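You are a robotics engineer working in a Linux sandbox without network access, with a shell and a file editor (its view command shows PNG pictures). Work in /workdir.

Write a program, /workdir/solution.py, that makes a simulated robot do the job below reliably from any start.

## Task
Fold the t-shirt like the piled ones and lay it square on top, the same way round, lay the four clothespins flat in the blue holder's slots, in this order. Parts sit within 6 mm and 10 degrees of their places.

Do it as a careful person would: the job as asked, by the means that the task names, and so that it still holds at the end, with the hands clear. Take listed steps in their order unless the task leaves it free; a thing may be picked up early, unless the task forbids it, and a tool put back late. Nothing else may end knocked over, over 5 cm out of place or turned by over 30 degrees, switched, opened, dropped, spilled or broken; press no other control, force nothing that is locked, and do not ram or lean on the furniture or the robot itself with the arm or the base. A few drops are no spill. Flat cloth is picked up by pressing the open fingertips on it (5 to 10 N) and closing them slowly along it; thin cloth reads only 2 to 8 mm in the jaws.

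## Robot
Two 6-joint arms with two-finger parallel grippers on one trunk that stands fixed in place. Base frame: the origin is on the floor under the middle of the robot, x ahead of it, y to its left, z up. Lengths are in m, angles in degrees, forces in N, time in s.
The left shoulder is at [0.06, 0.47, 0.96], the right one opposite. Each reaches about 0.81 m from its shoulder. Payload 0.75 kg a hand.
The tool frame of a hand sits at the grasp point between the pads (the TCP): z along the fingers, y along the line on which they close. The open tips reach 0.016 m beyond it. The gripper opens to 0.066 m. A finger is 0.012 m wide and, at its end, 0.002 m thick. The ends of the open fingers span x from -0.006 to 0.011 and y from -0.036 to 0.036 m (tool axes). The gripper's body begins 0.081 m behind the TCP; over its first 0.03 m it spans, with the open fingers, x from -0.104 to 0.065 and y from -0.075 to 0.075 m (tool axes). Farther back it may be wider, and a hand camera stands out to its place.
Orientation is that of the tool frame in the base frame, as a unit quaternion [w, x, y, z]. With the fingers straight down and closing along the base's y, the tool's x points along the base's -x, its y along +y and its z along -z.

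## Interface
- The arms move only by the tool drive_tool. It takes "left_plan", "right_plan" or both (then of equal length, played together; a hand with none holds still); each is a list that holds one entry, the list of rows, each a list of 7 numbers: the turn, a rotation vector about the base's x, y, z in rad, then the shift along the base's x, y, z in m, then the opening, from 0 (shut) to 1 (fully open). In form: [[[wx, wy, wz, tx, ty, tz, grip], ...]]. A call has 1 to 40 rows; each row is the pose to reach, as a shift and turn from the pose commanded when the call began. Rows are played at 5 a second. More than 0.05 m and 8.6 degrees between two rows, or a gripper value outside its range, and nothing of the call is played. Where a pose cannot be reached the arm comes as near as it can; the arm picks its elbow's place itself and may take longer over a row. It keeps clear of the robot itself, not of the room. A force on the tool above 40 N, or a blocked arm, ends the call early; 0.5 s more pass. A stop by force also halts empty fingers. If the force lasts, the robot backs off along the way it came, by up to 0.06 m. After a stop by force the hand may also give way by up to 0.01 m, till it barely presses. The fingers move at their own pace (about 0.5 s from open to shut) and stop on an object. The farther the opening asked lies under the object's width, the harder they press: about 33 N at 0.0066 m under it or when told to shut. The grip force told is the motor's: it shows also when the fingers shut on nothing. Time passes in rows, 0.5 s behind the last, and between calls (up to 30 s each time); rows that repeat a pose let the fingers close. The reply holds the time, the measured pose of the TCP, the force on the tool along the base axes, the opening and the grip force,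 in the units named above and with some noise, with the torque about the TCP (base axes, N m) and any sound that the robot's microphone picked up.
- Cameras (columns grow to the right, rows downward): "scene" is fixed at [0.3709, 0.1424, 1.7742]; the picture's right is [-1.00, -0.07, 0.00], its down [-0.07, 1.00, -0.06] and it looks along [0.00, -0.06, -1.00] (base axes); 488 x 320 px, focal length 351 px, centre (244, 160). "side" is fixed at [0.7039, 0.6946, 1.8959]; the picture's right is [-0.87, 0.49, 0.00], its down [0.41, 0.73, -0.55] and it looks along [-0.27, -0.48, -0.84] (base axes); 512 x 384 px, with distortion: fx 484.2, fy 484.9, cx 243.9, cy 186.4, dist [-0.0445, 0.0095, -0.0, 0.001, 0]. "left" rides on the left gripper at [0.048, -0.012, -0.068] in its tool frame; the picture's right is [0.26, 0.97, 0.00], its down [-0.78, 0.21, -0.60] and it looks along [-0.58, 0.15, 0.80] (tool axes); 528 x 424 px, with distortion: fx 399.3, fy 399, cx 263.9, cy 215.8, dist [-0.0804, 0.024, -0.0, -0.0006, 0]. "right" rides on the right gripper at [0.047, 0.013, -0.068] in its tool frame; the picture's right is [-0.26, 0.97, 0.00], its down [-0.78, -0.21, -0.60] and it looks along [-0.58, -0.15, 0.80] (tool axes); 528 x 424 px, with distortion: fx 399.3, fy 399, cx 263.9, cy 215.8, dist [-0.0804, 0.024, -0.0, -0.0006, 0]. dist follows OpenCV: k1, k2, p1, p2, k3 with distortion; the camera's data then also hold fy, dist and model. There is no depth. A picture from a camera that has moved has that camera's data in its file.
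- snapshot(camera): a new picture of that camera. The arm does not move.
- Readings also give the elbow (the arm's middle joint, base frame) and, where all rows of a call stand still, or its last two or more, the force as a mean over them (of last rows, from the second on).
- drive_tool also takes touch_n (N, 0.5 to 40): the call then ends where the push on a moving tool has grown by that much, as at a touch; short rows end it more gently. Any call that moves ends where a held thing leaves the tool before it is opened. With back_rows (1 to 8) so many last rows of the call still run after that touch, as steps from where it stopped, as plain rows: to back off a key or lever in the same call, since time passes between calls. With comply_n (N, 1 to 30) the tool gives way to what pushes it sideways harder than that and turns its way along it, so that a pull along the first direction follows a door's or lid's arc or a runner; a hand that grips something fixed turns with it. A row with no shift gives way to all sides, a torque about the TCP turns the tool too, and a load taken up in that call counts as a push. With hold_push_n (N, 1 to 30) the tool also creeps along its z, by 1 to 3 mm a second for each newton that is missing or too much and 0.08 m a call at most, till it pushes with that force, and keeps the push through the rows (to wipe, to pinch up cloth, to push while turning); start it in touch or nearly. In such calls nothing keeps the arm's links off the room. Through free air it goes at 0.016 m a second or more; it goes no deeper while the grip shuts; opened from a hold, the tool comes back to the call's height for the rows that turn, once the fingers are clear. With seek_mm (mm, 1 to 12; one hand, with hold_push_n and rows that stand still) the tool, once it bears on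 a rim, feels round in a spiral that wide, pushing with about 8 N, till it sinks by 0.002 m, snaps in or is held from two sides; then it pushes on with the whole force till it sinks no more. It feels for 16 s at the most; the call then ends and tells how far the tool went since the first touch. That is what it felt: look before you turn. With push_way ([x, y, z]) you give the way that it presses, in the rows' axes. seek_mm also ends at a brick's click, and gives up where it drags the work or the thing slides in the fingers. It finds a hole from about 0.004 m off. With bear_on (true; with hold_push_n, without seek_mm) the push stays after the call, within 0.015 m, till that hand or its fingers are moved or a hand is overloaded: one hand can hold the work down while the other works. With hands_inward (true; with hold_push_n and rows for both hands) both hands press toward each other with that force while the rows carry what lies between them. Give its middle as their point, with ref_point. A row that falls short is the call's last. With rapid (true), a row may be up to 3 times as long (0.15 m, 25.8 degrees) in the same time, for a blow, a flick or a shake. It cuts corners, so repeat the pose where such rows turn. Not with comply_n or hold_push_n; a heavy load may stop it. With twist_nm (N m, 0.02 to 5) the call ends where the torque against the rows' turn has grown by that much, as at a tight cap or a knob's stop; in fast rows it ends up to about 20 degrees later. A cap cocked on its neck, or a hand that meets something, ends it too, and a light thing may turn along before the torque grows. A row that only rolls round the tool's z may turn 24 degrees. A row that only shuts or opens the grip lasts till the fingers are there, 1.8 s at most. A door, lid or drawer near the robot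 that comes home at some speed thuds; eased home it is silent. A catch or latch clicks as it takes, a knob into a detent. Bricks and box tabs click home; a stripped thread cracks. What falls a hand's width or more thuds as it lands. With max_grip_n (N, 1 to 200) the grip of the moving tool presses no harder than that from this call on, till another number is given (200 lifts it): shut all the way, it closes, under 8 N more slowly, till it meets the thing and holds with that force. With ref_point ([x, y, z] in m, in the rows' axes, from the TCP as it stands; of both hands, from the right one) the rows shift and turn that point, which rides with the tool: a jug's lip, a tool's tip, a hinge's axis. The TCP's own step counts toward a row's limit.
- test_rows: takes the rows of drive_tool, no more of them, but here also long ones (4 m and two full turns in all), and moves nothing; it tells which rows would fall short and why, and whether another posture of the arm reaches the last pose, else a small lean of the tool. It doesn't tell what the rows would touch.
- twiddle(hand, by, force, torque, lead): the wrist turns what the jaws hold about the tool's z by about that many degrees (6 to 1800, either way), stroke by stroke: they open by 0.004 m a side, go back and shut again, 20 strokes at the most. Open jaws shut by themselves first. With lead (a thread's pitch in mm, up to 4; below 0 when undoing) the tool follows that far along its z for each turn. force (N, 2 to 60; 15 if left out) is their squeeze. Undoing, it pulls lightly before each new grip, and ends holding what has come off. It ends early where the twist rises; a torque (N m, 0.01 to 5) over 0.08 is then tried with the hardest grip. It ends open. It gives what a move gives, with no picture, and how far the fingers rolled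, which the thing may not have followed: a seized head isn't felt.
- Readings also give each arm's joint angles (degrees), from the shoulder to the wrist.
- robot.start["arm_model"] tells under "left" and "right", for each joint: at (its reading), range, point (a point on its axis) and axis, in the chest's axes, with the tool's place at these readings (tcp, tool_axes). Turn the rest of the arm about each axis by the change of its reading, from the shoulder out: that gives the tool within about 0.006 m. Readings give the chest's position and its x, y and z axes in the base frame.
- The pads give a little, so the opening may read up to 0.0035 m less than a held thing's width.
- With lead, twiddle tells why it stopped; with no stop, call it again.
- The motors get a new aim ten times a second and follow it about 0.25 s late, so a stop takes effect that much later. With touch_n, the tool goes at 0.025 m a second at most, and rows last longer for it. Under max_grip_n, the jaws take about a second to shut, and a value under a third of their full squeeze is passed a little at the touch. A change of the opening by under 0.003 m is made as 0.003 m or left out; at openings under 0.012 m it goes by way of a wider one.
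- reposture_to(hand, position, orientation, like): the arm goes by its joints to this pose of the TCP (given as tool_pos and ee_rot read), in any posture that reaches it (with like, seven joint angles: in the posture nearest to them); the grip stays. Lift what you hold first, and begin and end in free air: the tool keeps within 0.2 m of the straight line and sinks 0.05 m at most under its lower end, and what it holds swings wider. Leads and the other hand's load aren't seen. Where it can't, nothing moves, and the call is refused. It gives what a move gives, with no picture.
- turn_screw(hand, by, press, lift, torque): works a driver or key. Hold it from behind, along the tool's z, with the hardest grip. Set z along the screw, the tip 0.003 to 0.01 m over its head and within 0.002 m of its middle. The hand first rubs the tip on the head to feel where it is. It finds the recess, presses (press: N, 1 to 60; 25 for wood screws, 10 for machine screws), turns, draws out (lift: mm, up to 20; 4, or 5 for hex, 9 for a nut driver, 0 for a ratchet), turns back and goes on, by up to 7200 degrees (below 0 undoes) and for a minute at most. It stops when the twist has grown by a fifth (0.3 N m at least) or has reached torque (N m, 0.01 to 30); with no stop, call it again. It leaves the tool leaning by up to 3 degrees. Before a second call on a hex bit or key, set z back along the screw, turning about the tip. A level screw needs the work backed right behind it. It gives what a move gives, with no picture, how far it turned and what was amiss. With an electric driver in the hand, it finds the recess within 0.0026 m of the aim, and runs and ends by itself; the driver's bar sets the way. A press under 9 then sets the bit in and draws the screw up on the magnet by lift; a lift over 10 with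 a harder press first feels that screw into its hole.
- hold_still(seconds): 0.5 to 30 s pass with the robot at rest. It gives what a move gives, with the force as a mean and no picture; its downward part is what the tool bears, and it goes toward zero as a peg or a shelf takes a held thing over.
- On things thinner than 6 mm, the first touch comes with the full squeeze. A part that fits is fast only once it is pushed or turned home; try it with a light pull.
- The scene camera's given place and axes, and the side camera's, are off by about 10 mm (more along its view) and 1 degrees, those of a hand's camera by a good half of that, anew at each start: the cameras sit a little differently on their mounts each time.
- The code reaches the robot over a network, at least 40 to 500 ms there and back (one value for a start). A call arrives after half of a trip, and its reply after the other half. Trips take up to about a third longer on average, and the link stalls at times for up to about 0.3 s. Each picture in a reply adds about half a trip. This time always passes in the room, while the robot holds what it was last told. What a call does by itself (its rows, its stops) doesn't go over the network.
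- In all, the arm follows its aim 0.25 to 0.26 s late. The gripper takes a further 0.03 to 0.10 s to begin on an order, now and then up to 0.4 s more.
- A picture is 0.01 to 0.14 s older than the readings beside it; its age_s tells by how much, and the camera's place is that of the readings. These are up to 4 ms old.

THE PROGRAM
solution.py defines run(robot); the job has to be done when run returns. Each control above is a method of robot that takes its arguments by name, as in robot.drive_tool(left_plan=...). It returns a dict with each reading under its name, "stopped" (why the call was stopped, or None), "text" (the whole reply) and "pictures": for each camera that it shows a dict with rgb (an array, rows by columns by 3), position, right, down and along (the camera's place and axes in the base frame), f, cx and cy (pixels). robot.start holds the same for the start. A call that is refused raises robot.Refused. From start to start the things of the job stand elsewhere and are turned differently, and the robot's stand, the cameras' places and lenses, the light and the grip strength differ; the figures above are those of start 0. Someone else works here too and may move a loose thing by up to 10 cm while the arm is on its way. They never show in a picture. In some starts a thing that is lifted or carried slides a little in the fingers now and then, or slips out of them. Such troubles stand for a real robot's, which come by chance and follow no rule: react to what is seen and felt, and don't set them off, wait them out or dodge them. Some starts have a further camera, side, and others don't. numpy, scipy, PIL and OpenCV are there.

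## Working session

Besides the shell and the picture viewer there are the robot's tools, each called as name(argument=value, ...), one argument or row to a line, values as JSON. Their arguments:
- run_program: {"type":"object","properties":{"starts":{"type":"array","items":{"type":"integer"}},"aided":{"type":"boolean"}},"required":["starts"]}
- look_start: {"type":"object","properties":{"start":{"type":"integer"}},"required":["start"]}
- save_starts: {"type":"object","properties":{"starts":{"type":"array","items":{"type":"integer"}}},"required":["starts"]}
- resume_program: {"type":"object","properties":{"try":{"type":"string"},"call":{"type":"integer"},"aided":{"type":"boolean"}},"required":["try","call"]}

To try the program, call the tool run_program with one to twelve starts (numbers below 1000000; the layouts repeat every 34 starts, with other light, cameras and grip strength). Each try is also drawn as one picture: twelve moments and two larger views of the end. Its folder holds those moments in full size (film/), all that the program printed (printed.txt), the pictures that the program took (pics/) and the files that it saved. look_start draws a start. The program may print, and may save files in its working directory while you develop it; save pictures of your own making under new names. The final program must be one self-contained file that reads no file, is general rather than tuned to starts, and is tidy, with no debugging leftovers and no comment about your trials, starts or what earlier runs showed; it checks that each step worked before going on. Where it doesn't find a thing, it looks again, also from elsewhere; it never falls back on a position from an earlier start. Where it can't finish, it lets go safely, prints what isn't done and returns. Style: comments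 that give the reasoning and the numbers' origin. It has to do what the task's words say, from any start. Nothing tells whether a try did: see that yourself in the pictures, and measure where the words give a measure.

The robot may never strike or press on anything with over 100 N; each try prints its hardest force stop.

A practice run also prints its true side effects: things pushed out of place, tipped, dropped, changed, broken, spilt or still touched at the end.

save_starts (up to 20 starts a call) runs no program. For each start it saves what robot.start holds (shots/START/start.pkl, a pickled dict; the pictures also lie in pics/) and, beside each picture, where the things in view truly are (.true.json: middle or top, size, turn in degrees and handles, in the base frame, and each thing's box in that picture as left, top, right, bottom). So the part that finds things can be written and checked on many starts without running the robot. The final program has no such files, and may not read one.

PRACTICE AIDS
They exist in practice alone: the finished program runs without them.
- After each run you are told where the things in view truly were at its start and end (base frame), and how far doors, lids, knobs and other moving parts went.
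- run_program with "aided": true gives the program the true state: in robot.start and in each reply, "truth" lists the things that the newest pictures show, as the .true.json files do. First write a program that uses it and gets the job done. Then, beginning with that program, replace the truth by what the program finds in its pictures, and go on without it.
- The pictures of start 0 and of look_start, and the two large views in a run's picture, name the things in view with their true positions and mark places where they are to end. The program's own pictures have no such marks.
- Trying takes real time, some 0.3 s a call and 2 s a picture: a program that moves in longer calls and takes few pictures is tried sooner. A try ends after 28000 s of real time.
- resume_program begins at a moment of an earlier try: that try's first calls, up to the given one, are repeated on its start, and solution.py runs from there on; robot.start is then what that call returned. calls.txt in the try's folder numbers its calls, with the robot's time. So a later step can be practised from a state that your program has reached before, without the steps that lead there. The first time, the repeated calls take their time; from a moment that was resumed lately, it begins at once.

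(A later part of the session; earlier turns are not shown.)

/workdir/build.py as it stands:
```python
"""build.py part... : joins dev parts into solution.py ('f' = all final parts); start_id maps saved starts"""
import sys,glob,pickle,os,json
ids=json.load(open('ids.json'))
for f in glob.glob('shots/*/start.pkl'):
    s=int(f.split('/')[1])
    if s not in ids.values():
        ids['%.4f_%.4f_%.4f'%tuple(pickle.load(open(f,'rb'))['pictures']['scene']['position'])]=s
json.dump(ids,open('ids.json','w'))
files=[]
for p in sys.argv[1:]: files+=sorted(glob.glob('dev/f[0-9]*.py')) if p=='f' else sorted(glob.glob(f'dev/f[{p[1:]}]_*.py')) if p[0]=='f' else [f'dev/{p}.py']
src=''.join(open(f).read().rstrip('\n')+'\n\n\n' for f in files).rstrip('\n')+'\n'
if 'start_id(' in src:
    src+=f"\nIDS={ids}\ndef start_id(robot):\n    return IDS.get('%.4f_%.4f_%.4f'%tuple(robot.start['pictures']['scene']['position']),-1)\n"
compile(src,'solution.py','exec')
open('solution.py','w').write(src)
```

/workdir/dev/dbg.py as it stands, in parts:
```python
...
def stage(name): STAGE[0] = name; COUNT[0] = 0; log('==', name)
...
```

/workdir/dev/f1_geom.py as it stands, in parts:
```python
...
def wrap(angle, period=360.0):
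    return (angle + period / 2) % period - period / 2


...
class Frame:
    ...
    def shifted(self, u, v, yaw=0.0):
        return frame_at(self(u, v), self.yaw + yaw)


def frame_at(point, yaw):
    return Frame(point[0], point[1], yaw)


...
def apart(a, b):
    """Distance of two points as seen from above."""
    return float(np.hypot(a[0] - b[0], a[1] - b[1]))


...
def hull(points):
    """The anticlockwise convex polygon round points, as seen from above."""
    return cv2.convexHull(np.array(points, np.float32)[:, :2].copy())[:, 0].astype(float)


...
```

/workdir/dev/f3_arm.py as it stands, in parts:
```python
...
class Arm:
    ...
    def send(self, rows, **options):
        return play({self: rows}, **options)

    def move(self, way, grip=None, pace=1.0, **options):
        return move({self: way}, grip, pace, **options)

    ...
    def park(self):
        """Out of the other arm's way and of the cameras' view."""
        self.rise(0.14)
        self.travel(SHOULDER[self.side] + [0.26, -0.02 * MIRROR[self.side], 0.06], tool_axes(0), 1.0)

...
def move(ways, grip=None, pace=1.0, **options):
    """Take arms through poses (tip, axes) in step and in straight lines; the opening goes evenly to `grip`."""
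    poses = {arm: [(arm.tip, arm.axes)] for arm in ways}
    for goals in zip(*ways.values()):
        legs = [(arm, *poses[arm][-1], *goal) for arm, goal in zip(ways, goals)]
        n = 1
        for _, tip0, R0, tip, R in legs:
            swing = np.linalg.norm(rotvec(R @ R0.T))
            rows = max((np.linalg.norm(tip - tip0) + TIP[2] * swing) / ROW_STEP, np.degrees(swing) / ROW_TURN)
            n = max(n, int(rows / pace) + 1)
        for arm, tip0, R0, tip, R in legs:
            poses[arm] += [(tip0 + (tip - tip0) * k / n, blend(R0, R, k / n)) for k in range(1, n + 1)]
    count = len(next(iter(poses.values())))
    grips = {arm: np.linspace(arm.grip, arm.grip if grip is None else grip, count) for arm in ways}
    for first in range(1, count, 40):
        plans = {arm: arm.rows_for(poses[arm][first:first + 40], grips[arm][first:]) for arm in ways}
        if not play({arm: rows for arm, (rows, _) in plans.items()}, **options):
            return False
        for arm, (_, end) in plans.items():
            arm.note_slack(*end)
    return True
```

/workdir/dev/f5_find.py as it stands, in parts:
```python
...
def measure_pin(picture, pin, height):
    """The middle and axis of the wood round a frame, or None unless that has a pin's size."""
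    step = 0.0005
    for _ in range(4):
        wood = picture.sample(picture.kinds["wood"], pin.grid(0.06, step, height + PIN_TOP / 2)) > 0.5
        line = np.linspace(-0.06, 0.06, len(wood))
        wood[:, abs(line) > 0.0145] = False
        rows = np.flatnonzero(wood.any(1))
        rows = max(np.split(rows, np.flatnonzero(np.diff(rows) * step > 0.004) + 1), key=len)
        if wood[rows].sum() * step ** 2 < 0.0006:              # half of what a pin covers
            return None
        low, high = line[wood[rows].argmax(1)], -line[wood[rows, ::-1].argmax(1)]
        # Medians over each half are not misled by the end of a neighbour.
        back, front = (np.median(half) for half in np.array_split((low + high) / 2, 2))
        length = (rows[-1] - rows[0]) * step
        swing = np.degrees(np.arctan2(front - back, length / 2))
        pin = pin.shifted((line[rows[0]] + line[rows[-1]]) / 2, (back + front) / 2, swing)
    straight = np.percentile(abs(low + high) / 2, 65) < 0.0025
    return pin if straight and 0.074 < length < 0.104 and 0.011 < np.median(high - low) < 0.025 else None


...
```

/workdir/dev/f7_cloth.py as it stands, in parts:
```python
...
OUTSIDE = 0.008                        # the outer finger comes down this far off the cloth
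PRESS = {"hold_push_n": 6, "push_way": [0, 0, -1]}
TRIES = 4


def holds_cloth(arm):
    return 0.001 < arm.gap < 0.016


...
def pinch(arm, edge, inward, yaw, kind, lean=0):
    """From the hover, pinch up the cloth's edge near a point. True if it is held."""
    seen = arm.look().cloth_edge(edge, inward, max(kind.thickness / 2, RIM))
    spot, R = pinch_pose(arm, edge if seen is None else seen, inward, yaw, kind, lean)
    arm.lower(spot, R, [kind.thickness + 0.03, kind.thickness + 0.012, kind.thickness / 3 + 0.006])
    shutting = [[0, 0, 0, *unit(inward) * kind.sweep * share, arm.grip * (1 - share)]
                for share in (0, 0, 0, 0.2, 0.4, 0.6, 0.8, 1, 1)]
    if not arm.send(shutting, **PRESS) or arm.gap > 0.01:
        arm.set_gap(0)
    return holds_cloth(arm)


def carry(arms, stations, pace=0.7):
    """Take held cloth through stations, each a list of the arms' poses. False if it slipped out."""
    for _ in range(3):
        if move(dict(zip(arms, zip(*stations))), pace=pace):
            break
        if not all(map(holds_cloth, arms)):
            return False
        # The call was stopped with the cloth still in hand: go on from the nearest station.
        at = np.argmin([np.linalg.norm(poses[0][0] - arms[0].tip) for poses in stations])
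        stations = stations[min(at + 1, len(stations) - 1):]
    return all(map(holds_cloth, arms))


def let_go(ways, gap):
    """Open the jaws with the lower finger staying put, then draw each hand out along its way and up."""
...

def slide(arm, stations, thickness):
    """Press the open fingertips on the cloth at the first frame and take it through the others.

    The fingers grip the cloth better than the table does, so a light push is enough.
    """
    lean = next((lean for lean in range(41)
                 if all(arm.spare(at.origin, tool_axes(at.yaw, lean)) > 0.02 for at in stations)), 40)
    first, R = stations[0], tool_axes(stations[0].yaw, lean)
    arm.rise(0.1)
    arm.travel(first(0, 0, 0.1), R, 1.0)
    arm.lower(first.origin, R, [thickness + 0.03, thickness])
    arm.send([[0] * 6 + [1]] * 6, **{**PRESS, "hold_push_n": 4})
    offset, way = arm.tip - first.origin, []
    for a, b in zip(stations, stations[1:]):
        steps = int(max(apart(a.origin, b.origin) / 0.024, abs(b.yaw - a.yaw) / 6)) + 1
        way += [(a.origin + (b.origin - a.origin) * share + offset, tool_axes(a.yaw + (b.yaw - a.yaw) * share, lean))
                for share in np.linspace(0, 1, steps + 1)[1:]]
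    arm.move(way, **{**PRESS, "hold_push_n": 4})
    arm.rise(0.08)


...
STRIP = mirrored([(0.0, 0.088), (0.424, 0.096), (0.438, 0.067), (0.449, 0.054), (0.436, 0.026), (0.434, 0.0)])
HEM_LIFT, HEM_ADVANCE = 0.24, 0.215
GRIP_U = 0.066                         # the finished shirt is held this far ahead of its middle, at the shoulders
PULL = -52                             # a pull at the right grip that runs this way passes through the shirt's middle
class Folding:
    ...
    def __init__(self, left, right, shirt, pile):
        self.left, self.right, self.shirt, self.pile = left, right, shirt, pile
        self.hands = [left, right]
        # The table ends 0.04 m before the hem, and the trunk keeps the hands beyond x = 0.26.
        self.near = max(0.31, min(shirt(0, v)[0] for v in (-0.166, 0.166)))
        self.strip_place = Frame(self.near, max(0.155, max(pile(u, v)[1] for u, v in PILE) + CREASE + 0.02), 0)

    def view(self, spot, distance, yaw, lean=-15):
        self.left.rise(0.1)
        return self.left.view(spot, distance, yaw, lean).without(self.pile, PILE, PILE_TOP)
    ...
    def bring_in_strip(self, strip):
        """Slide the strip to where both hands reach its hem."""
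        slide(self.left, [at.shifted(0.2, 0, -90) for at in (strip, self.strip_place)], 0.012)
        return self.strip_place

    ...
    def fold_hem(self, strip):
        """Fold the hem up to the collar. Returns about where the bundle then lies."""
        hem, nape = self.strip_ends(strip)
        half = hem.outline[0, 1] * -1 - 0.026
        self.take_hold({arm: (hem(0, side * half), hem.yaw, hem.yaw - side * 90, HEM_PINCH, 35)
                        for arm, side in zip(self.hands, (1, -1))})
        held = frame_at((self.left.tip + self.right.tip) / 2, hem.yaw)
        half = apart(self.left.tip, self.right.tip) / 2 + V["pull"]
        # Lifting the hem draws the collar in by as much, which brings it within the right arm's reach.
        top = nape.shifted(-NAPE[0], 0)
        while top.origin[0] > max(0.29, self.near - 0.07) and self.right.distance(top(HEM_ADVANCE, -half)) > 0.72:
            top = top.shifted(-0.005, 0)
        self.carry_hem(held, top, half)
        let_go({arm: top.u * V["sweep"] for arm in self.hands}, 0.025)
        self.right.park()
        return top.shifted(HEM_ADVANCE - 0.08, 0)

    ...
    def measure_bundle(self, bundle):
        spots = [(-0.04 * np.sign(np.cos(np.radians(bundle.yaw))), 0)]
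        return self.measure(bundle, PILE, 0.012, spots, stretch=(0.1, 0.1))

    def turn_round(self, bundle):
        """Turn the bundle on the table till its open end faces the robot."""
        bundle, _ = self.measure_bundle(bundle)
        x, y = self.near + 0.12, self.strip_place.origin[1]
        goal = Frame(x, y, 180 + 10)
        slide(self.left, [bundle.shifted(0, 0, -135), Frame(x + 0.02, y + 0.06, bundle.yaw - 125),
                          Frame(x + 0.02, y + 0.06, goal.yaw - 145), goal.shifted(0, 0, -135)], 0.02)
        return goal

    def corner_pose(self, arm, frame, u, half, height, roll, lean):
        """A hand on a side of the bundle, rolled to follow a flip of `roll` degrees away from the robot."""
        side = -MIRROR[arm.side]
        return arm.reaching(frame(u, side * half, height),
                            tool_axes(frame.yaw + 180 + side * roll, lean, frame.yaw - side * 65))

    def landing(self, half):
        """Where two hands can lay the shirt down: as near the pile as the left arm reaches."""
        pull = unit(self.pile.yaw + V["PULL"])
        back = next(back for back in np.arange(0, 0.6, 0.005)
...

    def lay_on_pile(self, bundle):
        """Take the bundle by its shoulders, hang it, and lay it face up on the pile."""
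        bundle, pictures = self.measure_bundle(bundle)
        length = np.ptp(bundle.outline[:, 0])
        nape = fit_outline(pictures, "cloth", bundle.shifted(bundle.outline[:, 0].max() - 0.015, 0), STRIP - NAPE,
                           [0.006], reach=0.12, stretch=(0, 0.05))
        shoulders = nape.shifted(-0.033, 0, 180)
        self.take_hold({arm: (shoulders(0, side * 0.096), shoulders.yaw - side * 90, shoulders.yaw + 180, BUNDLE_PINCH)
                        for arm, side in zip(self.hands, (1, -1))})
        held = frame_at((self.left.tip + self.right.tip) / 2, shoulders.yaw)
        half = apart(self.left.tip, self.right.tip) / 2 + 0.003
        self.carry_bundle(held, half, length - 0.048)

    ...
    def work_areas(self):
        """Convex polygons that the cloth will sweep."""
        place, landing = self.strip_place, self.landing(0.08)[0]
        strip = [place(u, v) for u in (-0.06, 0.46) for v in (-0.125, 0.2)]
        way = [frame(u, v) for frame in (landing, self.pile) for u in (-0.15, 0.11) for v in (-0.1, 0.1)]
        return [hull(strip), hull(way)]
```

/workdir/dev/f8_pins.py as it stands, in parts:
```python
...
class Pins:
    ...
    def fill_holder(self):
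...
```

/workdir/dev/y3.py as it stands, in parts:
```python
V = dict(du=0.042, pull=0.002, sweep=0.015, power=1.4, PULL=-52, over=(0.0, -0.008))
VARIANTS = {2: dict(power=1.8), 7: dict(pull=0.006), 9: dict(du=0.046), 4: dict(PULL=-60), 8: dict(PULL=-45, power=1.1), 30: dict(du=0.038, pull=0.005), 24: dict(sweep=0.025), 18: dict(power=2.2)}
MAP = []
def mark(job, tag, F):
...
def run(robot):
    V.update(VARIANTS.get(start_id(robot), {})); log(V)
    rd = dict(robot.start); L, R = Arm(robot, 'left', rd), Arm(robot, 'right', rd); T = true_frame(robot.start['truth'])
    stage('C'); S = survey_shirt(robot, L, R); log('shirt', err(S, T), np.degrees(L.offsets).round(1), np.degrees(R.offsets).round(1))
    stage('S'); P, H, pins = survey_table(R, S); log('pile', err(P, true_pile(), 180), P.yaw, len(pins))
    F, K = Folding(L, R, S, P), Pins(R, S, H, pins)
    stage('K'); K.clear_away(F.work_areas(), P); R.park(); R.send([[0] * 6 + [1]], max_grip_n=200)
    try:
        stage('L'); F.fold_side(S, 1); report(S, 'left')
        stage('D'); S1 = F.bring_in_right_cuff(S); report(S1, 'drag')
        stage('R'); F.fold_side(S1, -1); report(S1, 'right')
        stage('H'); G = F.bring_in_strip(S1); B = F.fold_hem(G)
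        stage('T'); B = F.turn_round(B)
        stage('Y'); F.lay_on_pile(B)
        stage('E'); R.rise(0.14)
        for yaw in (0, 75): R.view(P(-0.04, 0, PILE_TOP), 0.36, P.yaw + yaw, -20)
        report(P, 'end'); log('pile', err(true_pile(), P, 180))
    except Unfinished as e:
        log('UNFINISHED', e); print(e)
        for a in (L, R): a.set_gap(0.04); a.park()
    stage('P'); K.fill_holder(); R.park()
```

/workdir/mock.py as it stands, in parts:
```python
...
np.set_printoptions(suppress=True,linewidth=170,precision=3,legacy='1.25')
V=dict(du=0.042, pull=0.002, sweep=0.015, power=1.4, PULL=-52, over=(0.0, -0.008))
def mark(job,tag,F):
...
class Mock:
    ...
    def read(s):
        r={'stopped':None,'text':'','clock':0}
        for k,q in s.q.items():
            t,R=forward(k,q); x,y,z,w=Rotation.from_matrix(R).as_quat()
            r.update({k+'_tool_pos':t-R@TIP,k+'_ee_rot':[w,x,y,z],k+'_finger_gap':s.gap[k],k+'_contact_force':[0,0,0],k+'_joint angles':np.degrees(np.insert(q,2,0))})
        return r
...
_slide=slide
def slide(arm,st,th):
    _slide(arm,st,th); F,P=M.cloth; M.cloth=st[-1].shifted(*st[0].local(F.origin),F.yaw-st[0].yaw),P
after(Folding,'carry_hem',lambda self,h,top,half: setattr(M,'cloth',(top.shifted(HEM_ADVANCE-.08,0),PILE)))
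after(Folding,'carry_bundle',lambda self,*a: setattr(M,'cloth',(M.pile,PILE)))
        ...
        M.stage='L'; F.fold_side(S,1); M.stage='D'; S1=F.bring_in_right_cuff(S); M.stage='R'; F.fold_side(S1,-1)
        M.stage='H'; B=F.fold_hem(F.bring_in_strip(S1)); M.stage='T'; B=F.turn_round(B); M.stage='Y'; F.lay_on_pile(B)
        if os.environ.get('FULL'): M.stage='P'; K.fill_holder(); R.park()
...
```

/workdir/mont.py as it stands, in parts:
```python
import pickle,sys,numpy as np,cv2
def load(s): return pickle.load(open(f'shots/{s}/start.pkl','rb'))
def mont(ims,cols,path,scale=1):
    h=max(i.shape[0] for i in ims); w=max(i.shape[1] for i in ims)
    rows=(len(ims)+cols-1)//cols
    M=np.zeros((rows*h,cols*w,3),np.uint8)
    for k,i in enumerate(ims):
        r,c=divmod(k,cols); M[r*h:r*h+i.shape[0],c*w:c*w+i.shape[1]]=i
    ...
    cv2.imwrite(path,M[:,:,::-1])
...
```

```bash
cd /workdir; sed -n '/== H/,/== P/p' runs/021_start7/log.txt | cut -c1-200; cat show.py
```

```text
== H
  pic H0 left
  pic H1 left
  fit cloth (-13.9, 30.7, np.float64(14.4)) [449. 192.] 0.4 [0.554 0.186] 14.4
  fit cloth (37.4, 22.7, np.float64(-14.6)) [449. 168.] 0.3 [0.368 0.161] -0.3
  fit cloth (-6.0, 6.2, np.float64(7.6)) [449. 180.] 0.43 [0.75  0.242] 22.0
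  pic H2 left
  edge 1.5
pinch True t=242.6 l tip=[15.9 -4.  11.2] z=[ 0.14 -0.58 -0.81] q=[  25.   28.  127.   91.   26. -143.] F=[-2.5  2.   9.6] gap=0.0032 
  pic H3 right
  edge 0.0
pinch True t=249.2 r tip=[11.5  3.6  8.4] z=[ 0.16  0.58 -0.8 ] q=[ 57.  58.  61.  25.  29. -50.] F=[-2.8 -5.9  8.2] gap=0.0045 
>> top [(-5, -40, 234), (-1, 78, 224), (217, -58, 11), (207, 34, 14), (274, -12, 2)] 0.35 249
top t=252.9 l tip=[  0.7  57.7 233.6] z=[ 0.21 -0.51 -0.83] q=[ 56.  -8. 120.  13.  34. -15.] F=[ 1.  -1.2 -3. ] gap=0.0029 
top t=252.9 r tip=[  4.4 -53.9 230.4] z=[-0.23  0.52 -0.82] q=[ 50.  27.  73.  34.  70. -73.] F=[-0.3  1.6 -1.6] gap=0.0038 
>> down [(206, -40, 35), (210, 72, 19), (218, -58, 4), (206, 34, 7), (273, -11, 2)] 0.28 43
down t=258.3 l tip=[211.9  53.4  30.2] z=[ 0.21 -0.54 -0.82] q=[ 24.  32. 110.  68.  25. -98.] F=[-2.3  1.   2.2] gap=0.0029 
down t=258.3 r tip=[210.2 -53.7  29.7] z=[ 0.28  0.7  -0.65] q=[ 46.  63.  52.  46.  26. -93.] F=[1.1 0.6 1. ] gap=0.0038 
   SHORT right 0.023 [ 0.32 -0.49  1.02]  []
== T
  pic T0 left
  fit cloth (28.6, -5.4, np.float64(0.3)) [229. 177.] 0.65 [0.444 0.113] 22.2
== Y
  pic Y0 left
  fit cloth (-2.3, -5.6, np.float64(-12.2)) [238. 181.] 0.63 [0.467 0.161] 177.8
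  fit cloth (-0.4, -3.5, np.float64(-2.9)) [449. 190.] 0.36 [0.363 0.169] 174.9
  pic Y1 left
  edge 2.5
   SHORT left 0.021 [0.403 0.246 0.753]  ['left n: row 1 (row 1: joint 6 at its end (1 is at the shoulder); short by 0.025 m and 1.0 degrees)']
pinch False t=324.1 l tip=[27.9 -4.6 15.7] z=[-0.03 -0.26 -0.97] q=[  27.   28.  114.   27.   34. -175.] F=[-2.8  2.1  2.2] gap=0.0 
  pic Y2 left
  edge -1.5
   SHORT left 0.023 [0.403 0.25  0.753]  ['left n: row 2 (row 2: joint 6 at its end (1 is at the shoulder); short by 0.02 m and 1.0 degrees)']
pinch False t=335.9 l tip=[26.5 -0.2 21.8] z=[-0.02 -0.26 -0.97] q=[  27.   27.  114.   26.   34. -174.] F=[-2.2  1.5  1.3] gap=0.0 
  pic Y3 left
  edge -2.0
pinch True t=347.6 l tip=[23.   2.4  8.5] z=[-0.02 -0.26 -0.97] q=[  26.   29.  113.   27.   33. -175.] F=[-3.4  3.9  7.8] gap=0.0029 
  pic Y4 right
  edge 0.0
pinch True t=354.2 r tip=[22.7 -5.1  4.8] z=[ 0.21  0.26 -0.94] q=[  60.   65.   40.   -3.   57. -117.] F=[-3.5 -7.8  5.5] gap=0.0038 
   SHORT left 0.32 [ 0.435 -0.001  1.   ]  ['left n: row 4 (row 4: joint 6 at its end (1 is at the shoulder); short by 0.009 m and 5.0 degrees)']
   SHORT right 0.331 [ 0.45  -0.151  1.   ]  ['left n: row 4 (row 4: joint 6 at its end (1 is at the shoulder); short by 0.009 m and 5.0 degrees)']
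>> hung [(-306, 421, 14), (-284, 320, 51), (-272, 444, 12), (-273, 350, 23), (-330, 407, 8)] 0.25 59
hung t=356.0 l tip=[-274.7  465.7   44.2] z=[ 0.13 -0.33 -0.93] q=[  26.   21.  119.   34.   26. -175.] F=[ 4.  -1.3 -3. ] gap=0.0029 
hung t=356.0 r tip=[-306.1  325.4   42.6] z=[ 0.19  0.34 -0.92] q=[  59.   58.   49.    2.   52. -107.] F=[ 4.7  8.6 -2.4] gap=0.0038 
>> laid [(-61, 208, 11), (-120, 52, 5), (-97, 110, 7), (-135, 189, 16), (-14, 149, 32)] 0.28 91
laid t=367.9 l tip=[-54.  228.8  74. ] z=[ 0.5  -0.59 -0.64] q=[33. 63. 45. 32. 25. 24.] F=[-1.6  1.2  1.7] gap=0.0026 
laid t=367.9 r tip=[-54.5  80.3  74.7] z=[ 0.34  0.64 -0.69] q=[20. 63. 43. 44. 48. -7.] F=[0.8 0.1 0.7] gap=0.0035 
   SHORT left 0.022 [0.32 0.49 1.02]  []
>> free [(-61, 207, 8), (-120, 52, 5), (-97, 110, 7), (-136, 190, 17), (-19, 144, 20)] 0.29 88
free t=376.0 l tip=[-339.5  725.9  301.4] z=[ 0.01 -0.03 -1.  ] q=[ -6. -19. 110.   4.  87.  -4.] F=[ 3.1 -0.7  1.4] gap=0.0656 
free t=376.0 r tip=[-56.1  80.1  70.2] z=[ 0.34  0.64 -0.69] q=[20. 63. 44. 44. 47. -8.] F=[ 1.7  0.6 -0.5] gap=0.0035 
>> drawn [(-11, 145, 6), (-114, 52, 7), (76, 30, 43), (-56, 167, 7), (101, 1, 62)] 0.37 92
drawn t=381.4 l tip=[-341.5  726.1  301.3] z=[ 0.01 -0.03 -1.  ] q=[ -6. -19. 111.   4.  87.  -4.] F=[ 2.6 -0.3  1.5] gap=0.0656 
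drawn t=381.4 r tip=[ 66.3 -83.6  68.5] z=[ 0.87  0.22 -0.44] q=[14. 70. 40.  4.  9. 24.] F=[-9.1 -2.   2.3] gap=0.0035 
== E
  pic E0 right
  pic E1 right
>> end [(-11, 145, 6), (-114, 52, 7), (77, 31, 43), (-56, 168, 7), (105, 5, 43)] 0.38 73
pile (1.1, -0.3, np.float64(0.3))
== P
"""show.py run tag[,tag..] [starts..]: rectified views around the shirt"""
from scipy.spatial.transform import Rotation as Rot
import sys,glob,pickle,os,numpy as np,cv2
exec(open('dev/cam.py').read())
from mont import mont
run,tags=sys.argv[1],sys.argv[2].split(',')
dirs=[f'runs/{run}_start{s}' for s in sys.argv[3:]] or sorted(glob.glob(f'runs/{run}_*'))
res=float(os.environ.get('RES',0.0015)); W=float(os.environ.get('W',0.29)); L=float(os.environ.get('L',0.27)); Z=float(os.environ.get('Z',0.745))
ims=[]
for d in dirs:
  for tag in tags:
    f=f'{d}/{tag}.pkl'
    if not os.path.exists(f): ims.append(np.zeros((10,10,3),np.uint8)); continue
    D=pickle.load(open(f,'rb'))
    if os.environ.get('RAW'):
        im=cv2.resize(D['pic']['rgb'],None,fx=float(os.environ['RAW']),fy=float(os.environ['RAW']),interpolation=cv2.INTER_AREA)
    else:
        sh=[t for t in D['truth'] or [] if t['name']=='orange t-shirt']
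        c=sh[0]['centre'] if sh else D.get('at',[0.53,0.28])
        im=ortho(D['pic'],Z,(c[0]-L,c[0]+L),(c[1]-W,c[1]+W),res)
    cv2.putText(im,d.split('start')[1]+' '+tag,(3,14),0,0.5,(255,0,255),1); ims.append(im)
mont(ims,int(os.environ.get('C',4)),'pics/a.png')
```

```bash
cd /workdir; ls runs/018_start3 runs/018_start3/film; ls runs/021_start7 | head -80 | tr '\n' ' '; C=5 RES=0.0016 W=0.2 L=0.2 python3 show.py 021 T0,Y0 2 3 4 7 8 9 18 19 24 30
```

```text
runs/018_start3:
C0.pkl
C1.pkl
C2.pkl
C3.pkl
C4.pkl
C5.pkl
C6.pkl
C7.pkl
C8.pkl
C9.pkl
V1b.pkl
V2.pkl
V2b.pkl
V3.pkl
V4.pkl
V5.pkl
calls.txt
down.pkl
e1.pkl
e2.pkl
end.pkl
film
film.png
hl22.pkl
hl8.pkl
hr22.pkl
hr8.pkl
log.txt
lv.pkl
pics
printed.txt
rv.pkl
solution.py
top.pkl
y0.pkl
y1.pkl
y2.pkl
y3.pkl
y4.pkl

runs/018_start3/film:
00_0s.png
01_18s.png
02_39s.png
03_59s.png
04_79s.png
05_100s.png
06_129s.png
07_155s.png
08_188s.png
09_225s.png
10_270s.png
11_308s.png
C0.pkl C1.pkl C10.pkl C2.pkl C3.pkl C4.pkl C5.pkl C6.pkl C7.pkl C8.pkl C9.pkl D0.pkl D1.pkl E0.pkl E1.pkl H0.pkl H1.pkl H2.pkl H3.pkl K0.pkl K1.pkl L0.pkl L1.pkl L2.pkl P0.pkl P1.pkl P10.pkl P11.pkl P12.pkl P13.pkl P2.pkl P3.pkl P4.pkl P5.pkl P6.pkl P7.pkl P8.pkl P9.pkl R0.pkl R1.pkl R2.pkl S0.pkl S1.pkl S2.pkl S3.pkl S4.pkl T0.pkl Y0.pkl Y1.pkl Y2.pkl Y3.pkl Y4.pkl calls.txt down.pkl drawn.pkl film film.png free.pkl hung.pkl joints.pkl laid.pkl log.txt pics printed.txt solution.py top.pkl 
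```

View /workdir/pics/a.png

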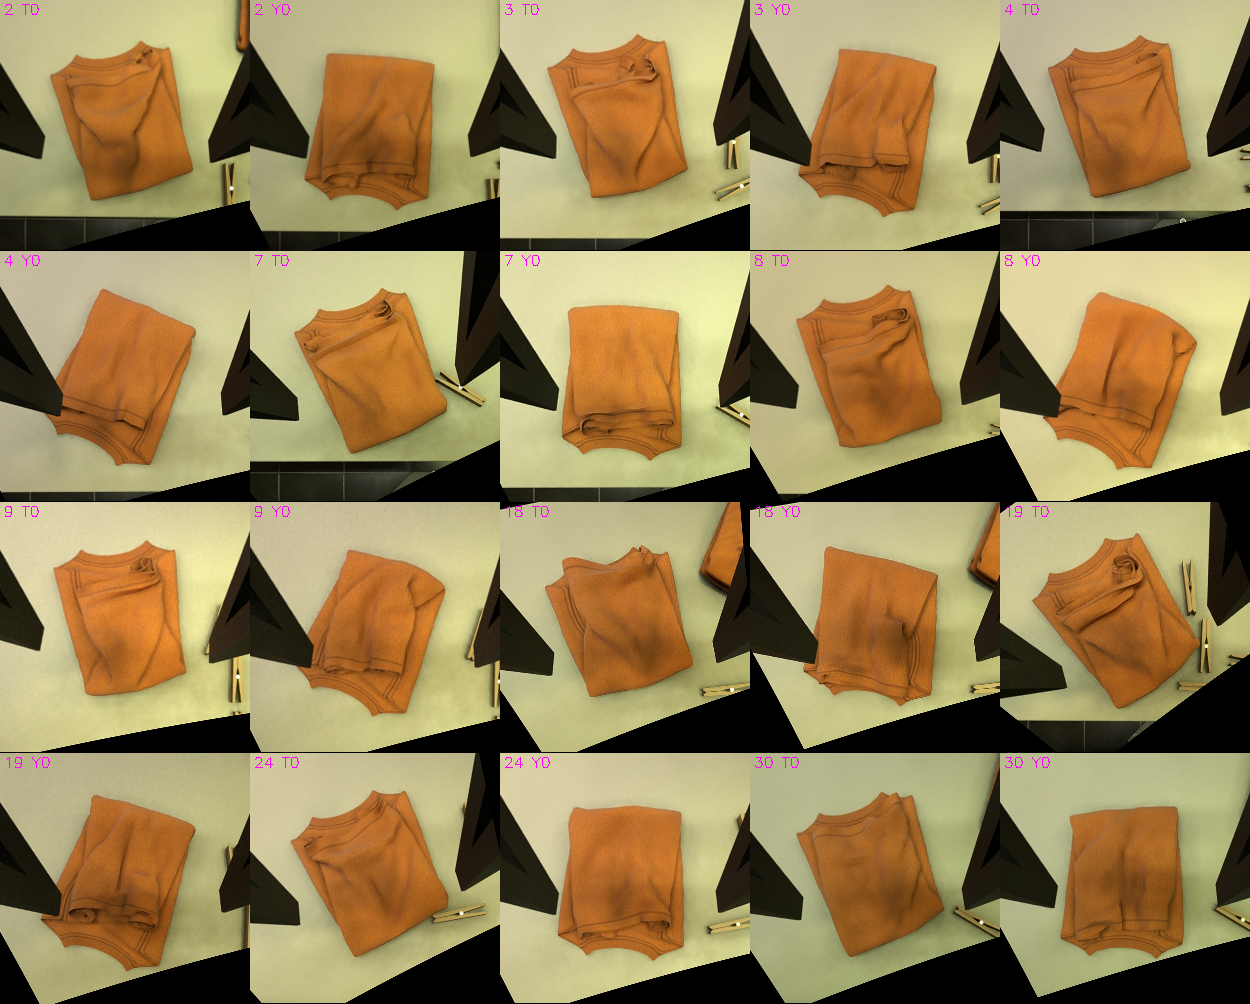

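```bash
cd /workdir; python3 - <<'E'
s=open('dev/f7_cloth.py').read()
def rep(a,b):
    global s
    assert s.count(a)==1,(s.count(a),a)
    s=s.replace(a,b)
rep('''    for _ in range(3):
        if move(dict(zip(arms, zip(*stations))), pace=pace):
            break
        if not all(map(holds_cloth, arms)):
            return False
        # The call was stopped with the cloth still in hand: go on from the nearest station.
''','''    for _ in range(4):
        move(dict(zip(arms, zip(*stations))), pace=pace)
        if not all(map(holds_cloth, arms)):
            return False
        if all(np.linalg.norm(arm.tip - tip) < 0.02 for arm, (tip, _) in zip(arms, stations[-1])):
            break
        # The call ended early with the cloth still in hand: go on from the nearest station.
''')
rep('''    return all(map(holds_cloth, arms))


def let_go''','''    return True


def let_go''')
rep('def slide(arm, stations, thickness):','def slide(arm, stations, thickness, push=4):')
rep('''    arm.send([[0] * 6 + [1]] * 6, **{**PRESS, "hold_push_n": 4})''','''    arm.send([[0] * 6 + [1]] * 6, **pressing(push))''')
rep('''arm.move(way, **{**PRESS, "hold_push_n": 4})''','''arm.move(way, **pressing(push))''')
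rep('''PRESS = {"hold_push_n": 6, "push_way": [0, 0, -1]}
TRIES = 4
''','''TRIES = 4


def pressing(force):
    return {"hold_push_n": force, "push_way": [0, 0, -1]}
''')
rep('arm.send(shutting, **PRESS)','arm.send(shutting, **pressing(6))')
rep('HEM_LIFT, HEM_ADVANCE = 0.24, 0.215','HEM_LIFT, HEM_ADVANCE = 0.28, 0.21')
rep('at.shifted(0.2, 0, -90)','at.shifted(V["press_u"], 0, -90)')
rep('return top.shifted(HEM_ADVANCE - 0.08, 0)','return top.shifted(HEM_ADVANCE - 0.07, 0)')
rep('''CREASE + 0.02), 0)
''','''CREASE + 0.02), 0)
        # Turned a little to the left, the bundle leaves the left wrist room to roll through the flip.
        self.flip_place = self.strip_place.shifted(0.12, 0, 180 + 22)
''')
a=s.index('    def turn_round'); b=s.index('    def corner_pose')
s=s[:a]+'''    def turn_round(self, bundle):
        """Turn the bundle on the table till its open end faces the robot. Returns it as measured, with the pictures."""
        goal = self.flip_place
        for tries_left in range(TRIES)[::-1]:
            bundle, pictures = self.measure_bundle(bundle)
            swing = wrap(goal.yaw - bundle.yaw - 90) + 90
            if not tries_left or abs(swing) < 8 and apart(bundle.origin, goal.origin) < 0.025:
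                return bundle, pictures
            start = frame_at(bundle.origin, -45 - swing / 2)
            # The cloth trails the fingers, so they turn farther and come back.
            more = np.sign(swing) * min(V["more"], 6 + abs(swing) / 4)
            way = [start, frame_at(goal.origin, start.yaw + swing + more), frame_at(goal.origin, start.yaw + swing + more * V["back"])]
            if abs(swing) > 45:        # its corners swing wide: keep them from the table's edge and from the pins
                way[1:1] = [frame_at(goal.origin + [0.02, 0.06, 0], start.yaw + swing * share) for share in (0.05, 0.95)]
            slide(self.left, way, 0.02, V["push"])
            bundle = goal

'''+s[b:]
rep('''    def lay_on_pile(self, bundle):''','''    def lay_on_pile(self, bundle, pictures):''')
rep('''        bundle, pictures = self.measure_bundle(bundle)
        length =''','''        length =''')
rep('''        return [hull(strip), hull(way)]''','''        bundle = [self.flip_place(u, v) for u in (-0.12, 0.12) for v in (-0.11, 0.11)]
        return [hull(strip), hull(bundle), hull(way)]''')
open('dev/f7_cloth.py','w').write(s)
s=open('mock.py').read()
rep("over=(0.0, -0.008))","over=(0.0, -0.008), press_u=0.23, more=25, back=0.5, push=8)")
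rep("def slide(arm,st,th):\n    _slide(arm,st,th)","def slide(arm,st,*a):\n    _slide(arm,st,*a)")
rep("F.lay_on_pile(B)","F.lay_on_pile(*B)")
rep("HEM_ADVANCE-.08","HEM_ADVANCE-.07")
open('mock.py','w').write(s)
E
time (for g in "0 1 2 3 4 5" "6 7 8 9 10 12" "13 14 15 16 17 18" "19 20 21 22 23 24" "25 26 27 28 30" "31 32 33"; do python3 mock.py $g & done; wait) | sort -n | cut -c1-220; nproc
```

```text
0 parked 2 left in [] y 0.17 back 0.02 127 21 893 {'Y:rstep': 24, 'Y:rJ2': 84}
1 parked 2 left in [] y 0.16 back 0.15 133 21 898 {}
2 parked 2 left in [] y 0.16 back 0.11 133 21 895 {}
3 parked 1 left in [] y 0.16 back 0.08 118 19 863 {'K:rnear': -241}
4 parked 3 left in [] y 0.16 back 0.12 149 23 977 {}
5 parked 2 left in [] y 0.16 back 0.09 133 21 901 {'K:rnear': -237}
6 parked 0 left in [-2] y 0.16 back 0.12 101 17 788 {}
7 parked 1 left in [] y 0.16 back 0.19 117 19 850 {'Y:rstep': 35}
8 parked 1 left in [] y 0.16 back 0.16 118 19 847 {}
9 parked 2 left in [] y 0.16 back 0.03 127 21 870 {'K:rnear': -241}
10 parked 1 left in [] y 0.16 back 0.05 118 19 871 {}
12 parked 1 left in [] y 0.16 back 0.11 118 19 851 {}
13 parked 2 left in [] y 0.16 back 0.06 126 21 865 {'K:rnear': -239}
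14 parked 2 left in [] y 0.16 back 0.14 133 21 893 {}
15 parked 2 left in [] y 0.16 back 0.13 133 21 888 {}
16 parked 2 left in [] y 0.16 back 0.06 126 21 867 {}
17 parked 0 left in [] y 0.16 back 0.1 101 17 792 {}
18 parked 2 left in [] y 0.16 back 0.08 126 21 842 {}
19 parked 2 left in [] y 0.16 back 0.11 134 21 935 {'H:lJ6': 111, 'Y:rstep': 50}
20 parked 2 left in [] y 0.16 back 0.12 134 21 907 {'K:rnear': -247}
21 parked 3 left in [] y 0.16 back 0.1 142 23 880 {}
22 parked 3 left in [] y 0.16 back 0.13 149 23 954 {'H:lJ2': 72, 'T:lJ6': 112}
23 parked 2 left in [] y 0.16 back 0.14 133 21 901 {}
24 parked 1 left in [] y 0.16 back 0.04 111 19 823 {}
25 parked 1 left in [] y 0.16 back 0.16 117 19 863 {}
26 parked 3 left in [] y 0.16 back 0.0 143 23 918 {'K:rnear': -237}
27 parked 4 left in [] y 0.16 back 0.02 158 25 941 {}
28 parked 1 left in [-14] y 0.16 back 0.14 117 19 842 {}
30 parked 1 left in [] y 0.16 back 0.08 110 19 798 {}
31 parked 4 left in [] y 0.16 back 0.14 165 25 995 {}
32 parked 2 left in [] y 0.16 back 0.2 133 21 911 {}
33 parked 1 left in [] y 0.16 back 0.1 117 19 842 {}
2
real	0m36.257s
user	1m10.180s
sys	0m0.690s
```

```bash
cd /workdir; python3 - <<'E'
s=open('dev/y3.py').read()
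s=s.replace("over=(0.0, -0.008))","over=(0.0, -0.008), press_u=0.23, more=25, back=0.5, push=8)")
a=s.index('VARIANTS'); b=s.index('MAP = []')
s=s[:a]+"VARIANTS = {2: dict(power=1.8), 7: dict(push=12), 9: dict(back=1.0, more=12), 4: dict(PULL=-60, push=12), 8: dict(PULL=-45, press_u=0.25), 30: dict(power=1.8, press_u=0.25), 24: dict(back=0.0), 18: dict(power=2.2), 25: dict(power=1.8, back=0.0), 14: dict(PULL=-45, push=6)}\n"+s[b:]
s=s.replace("F.lay_on_pile(B)","F.lay_on_pile(*B)").replace("    stage('P'); K.fill_holder(); R.park()\n","")
open('dev/y4.py','w').write(s)
E
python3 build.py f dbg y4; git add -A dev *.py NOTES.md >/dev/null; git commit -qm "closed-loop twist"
```

```text
bash: git: command not found
bash: git: command not found
```

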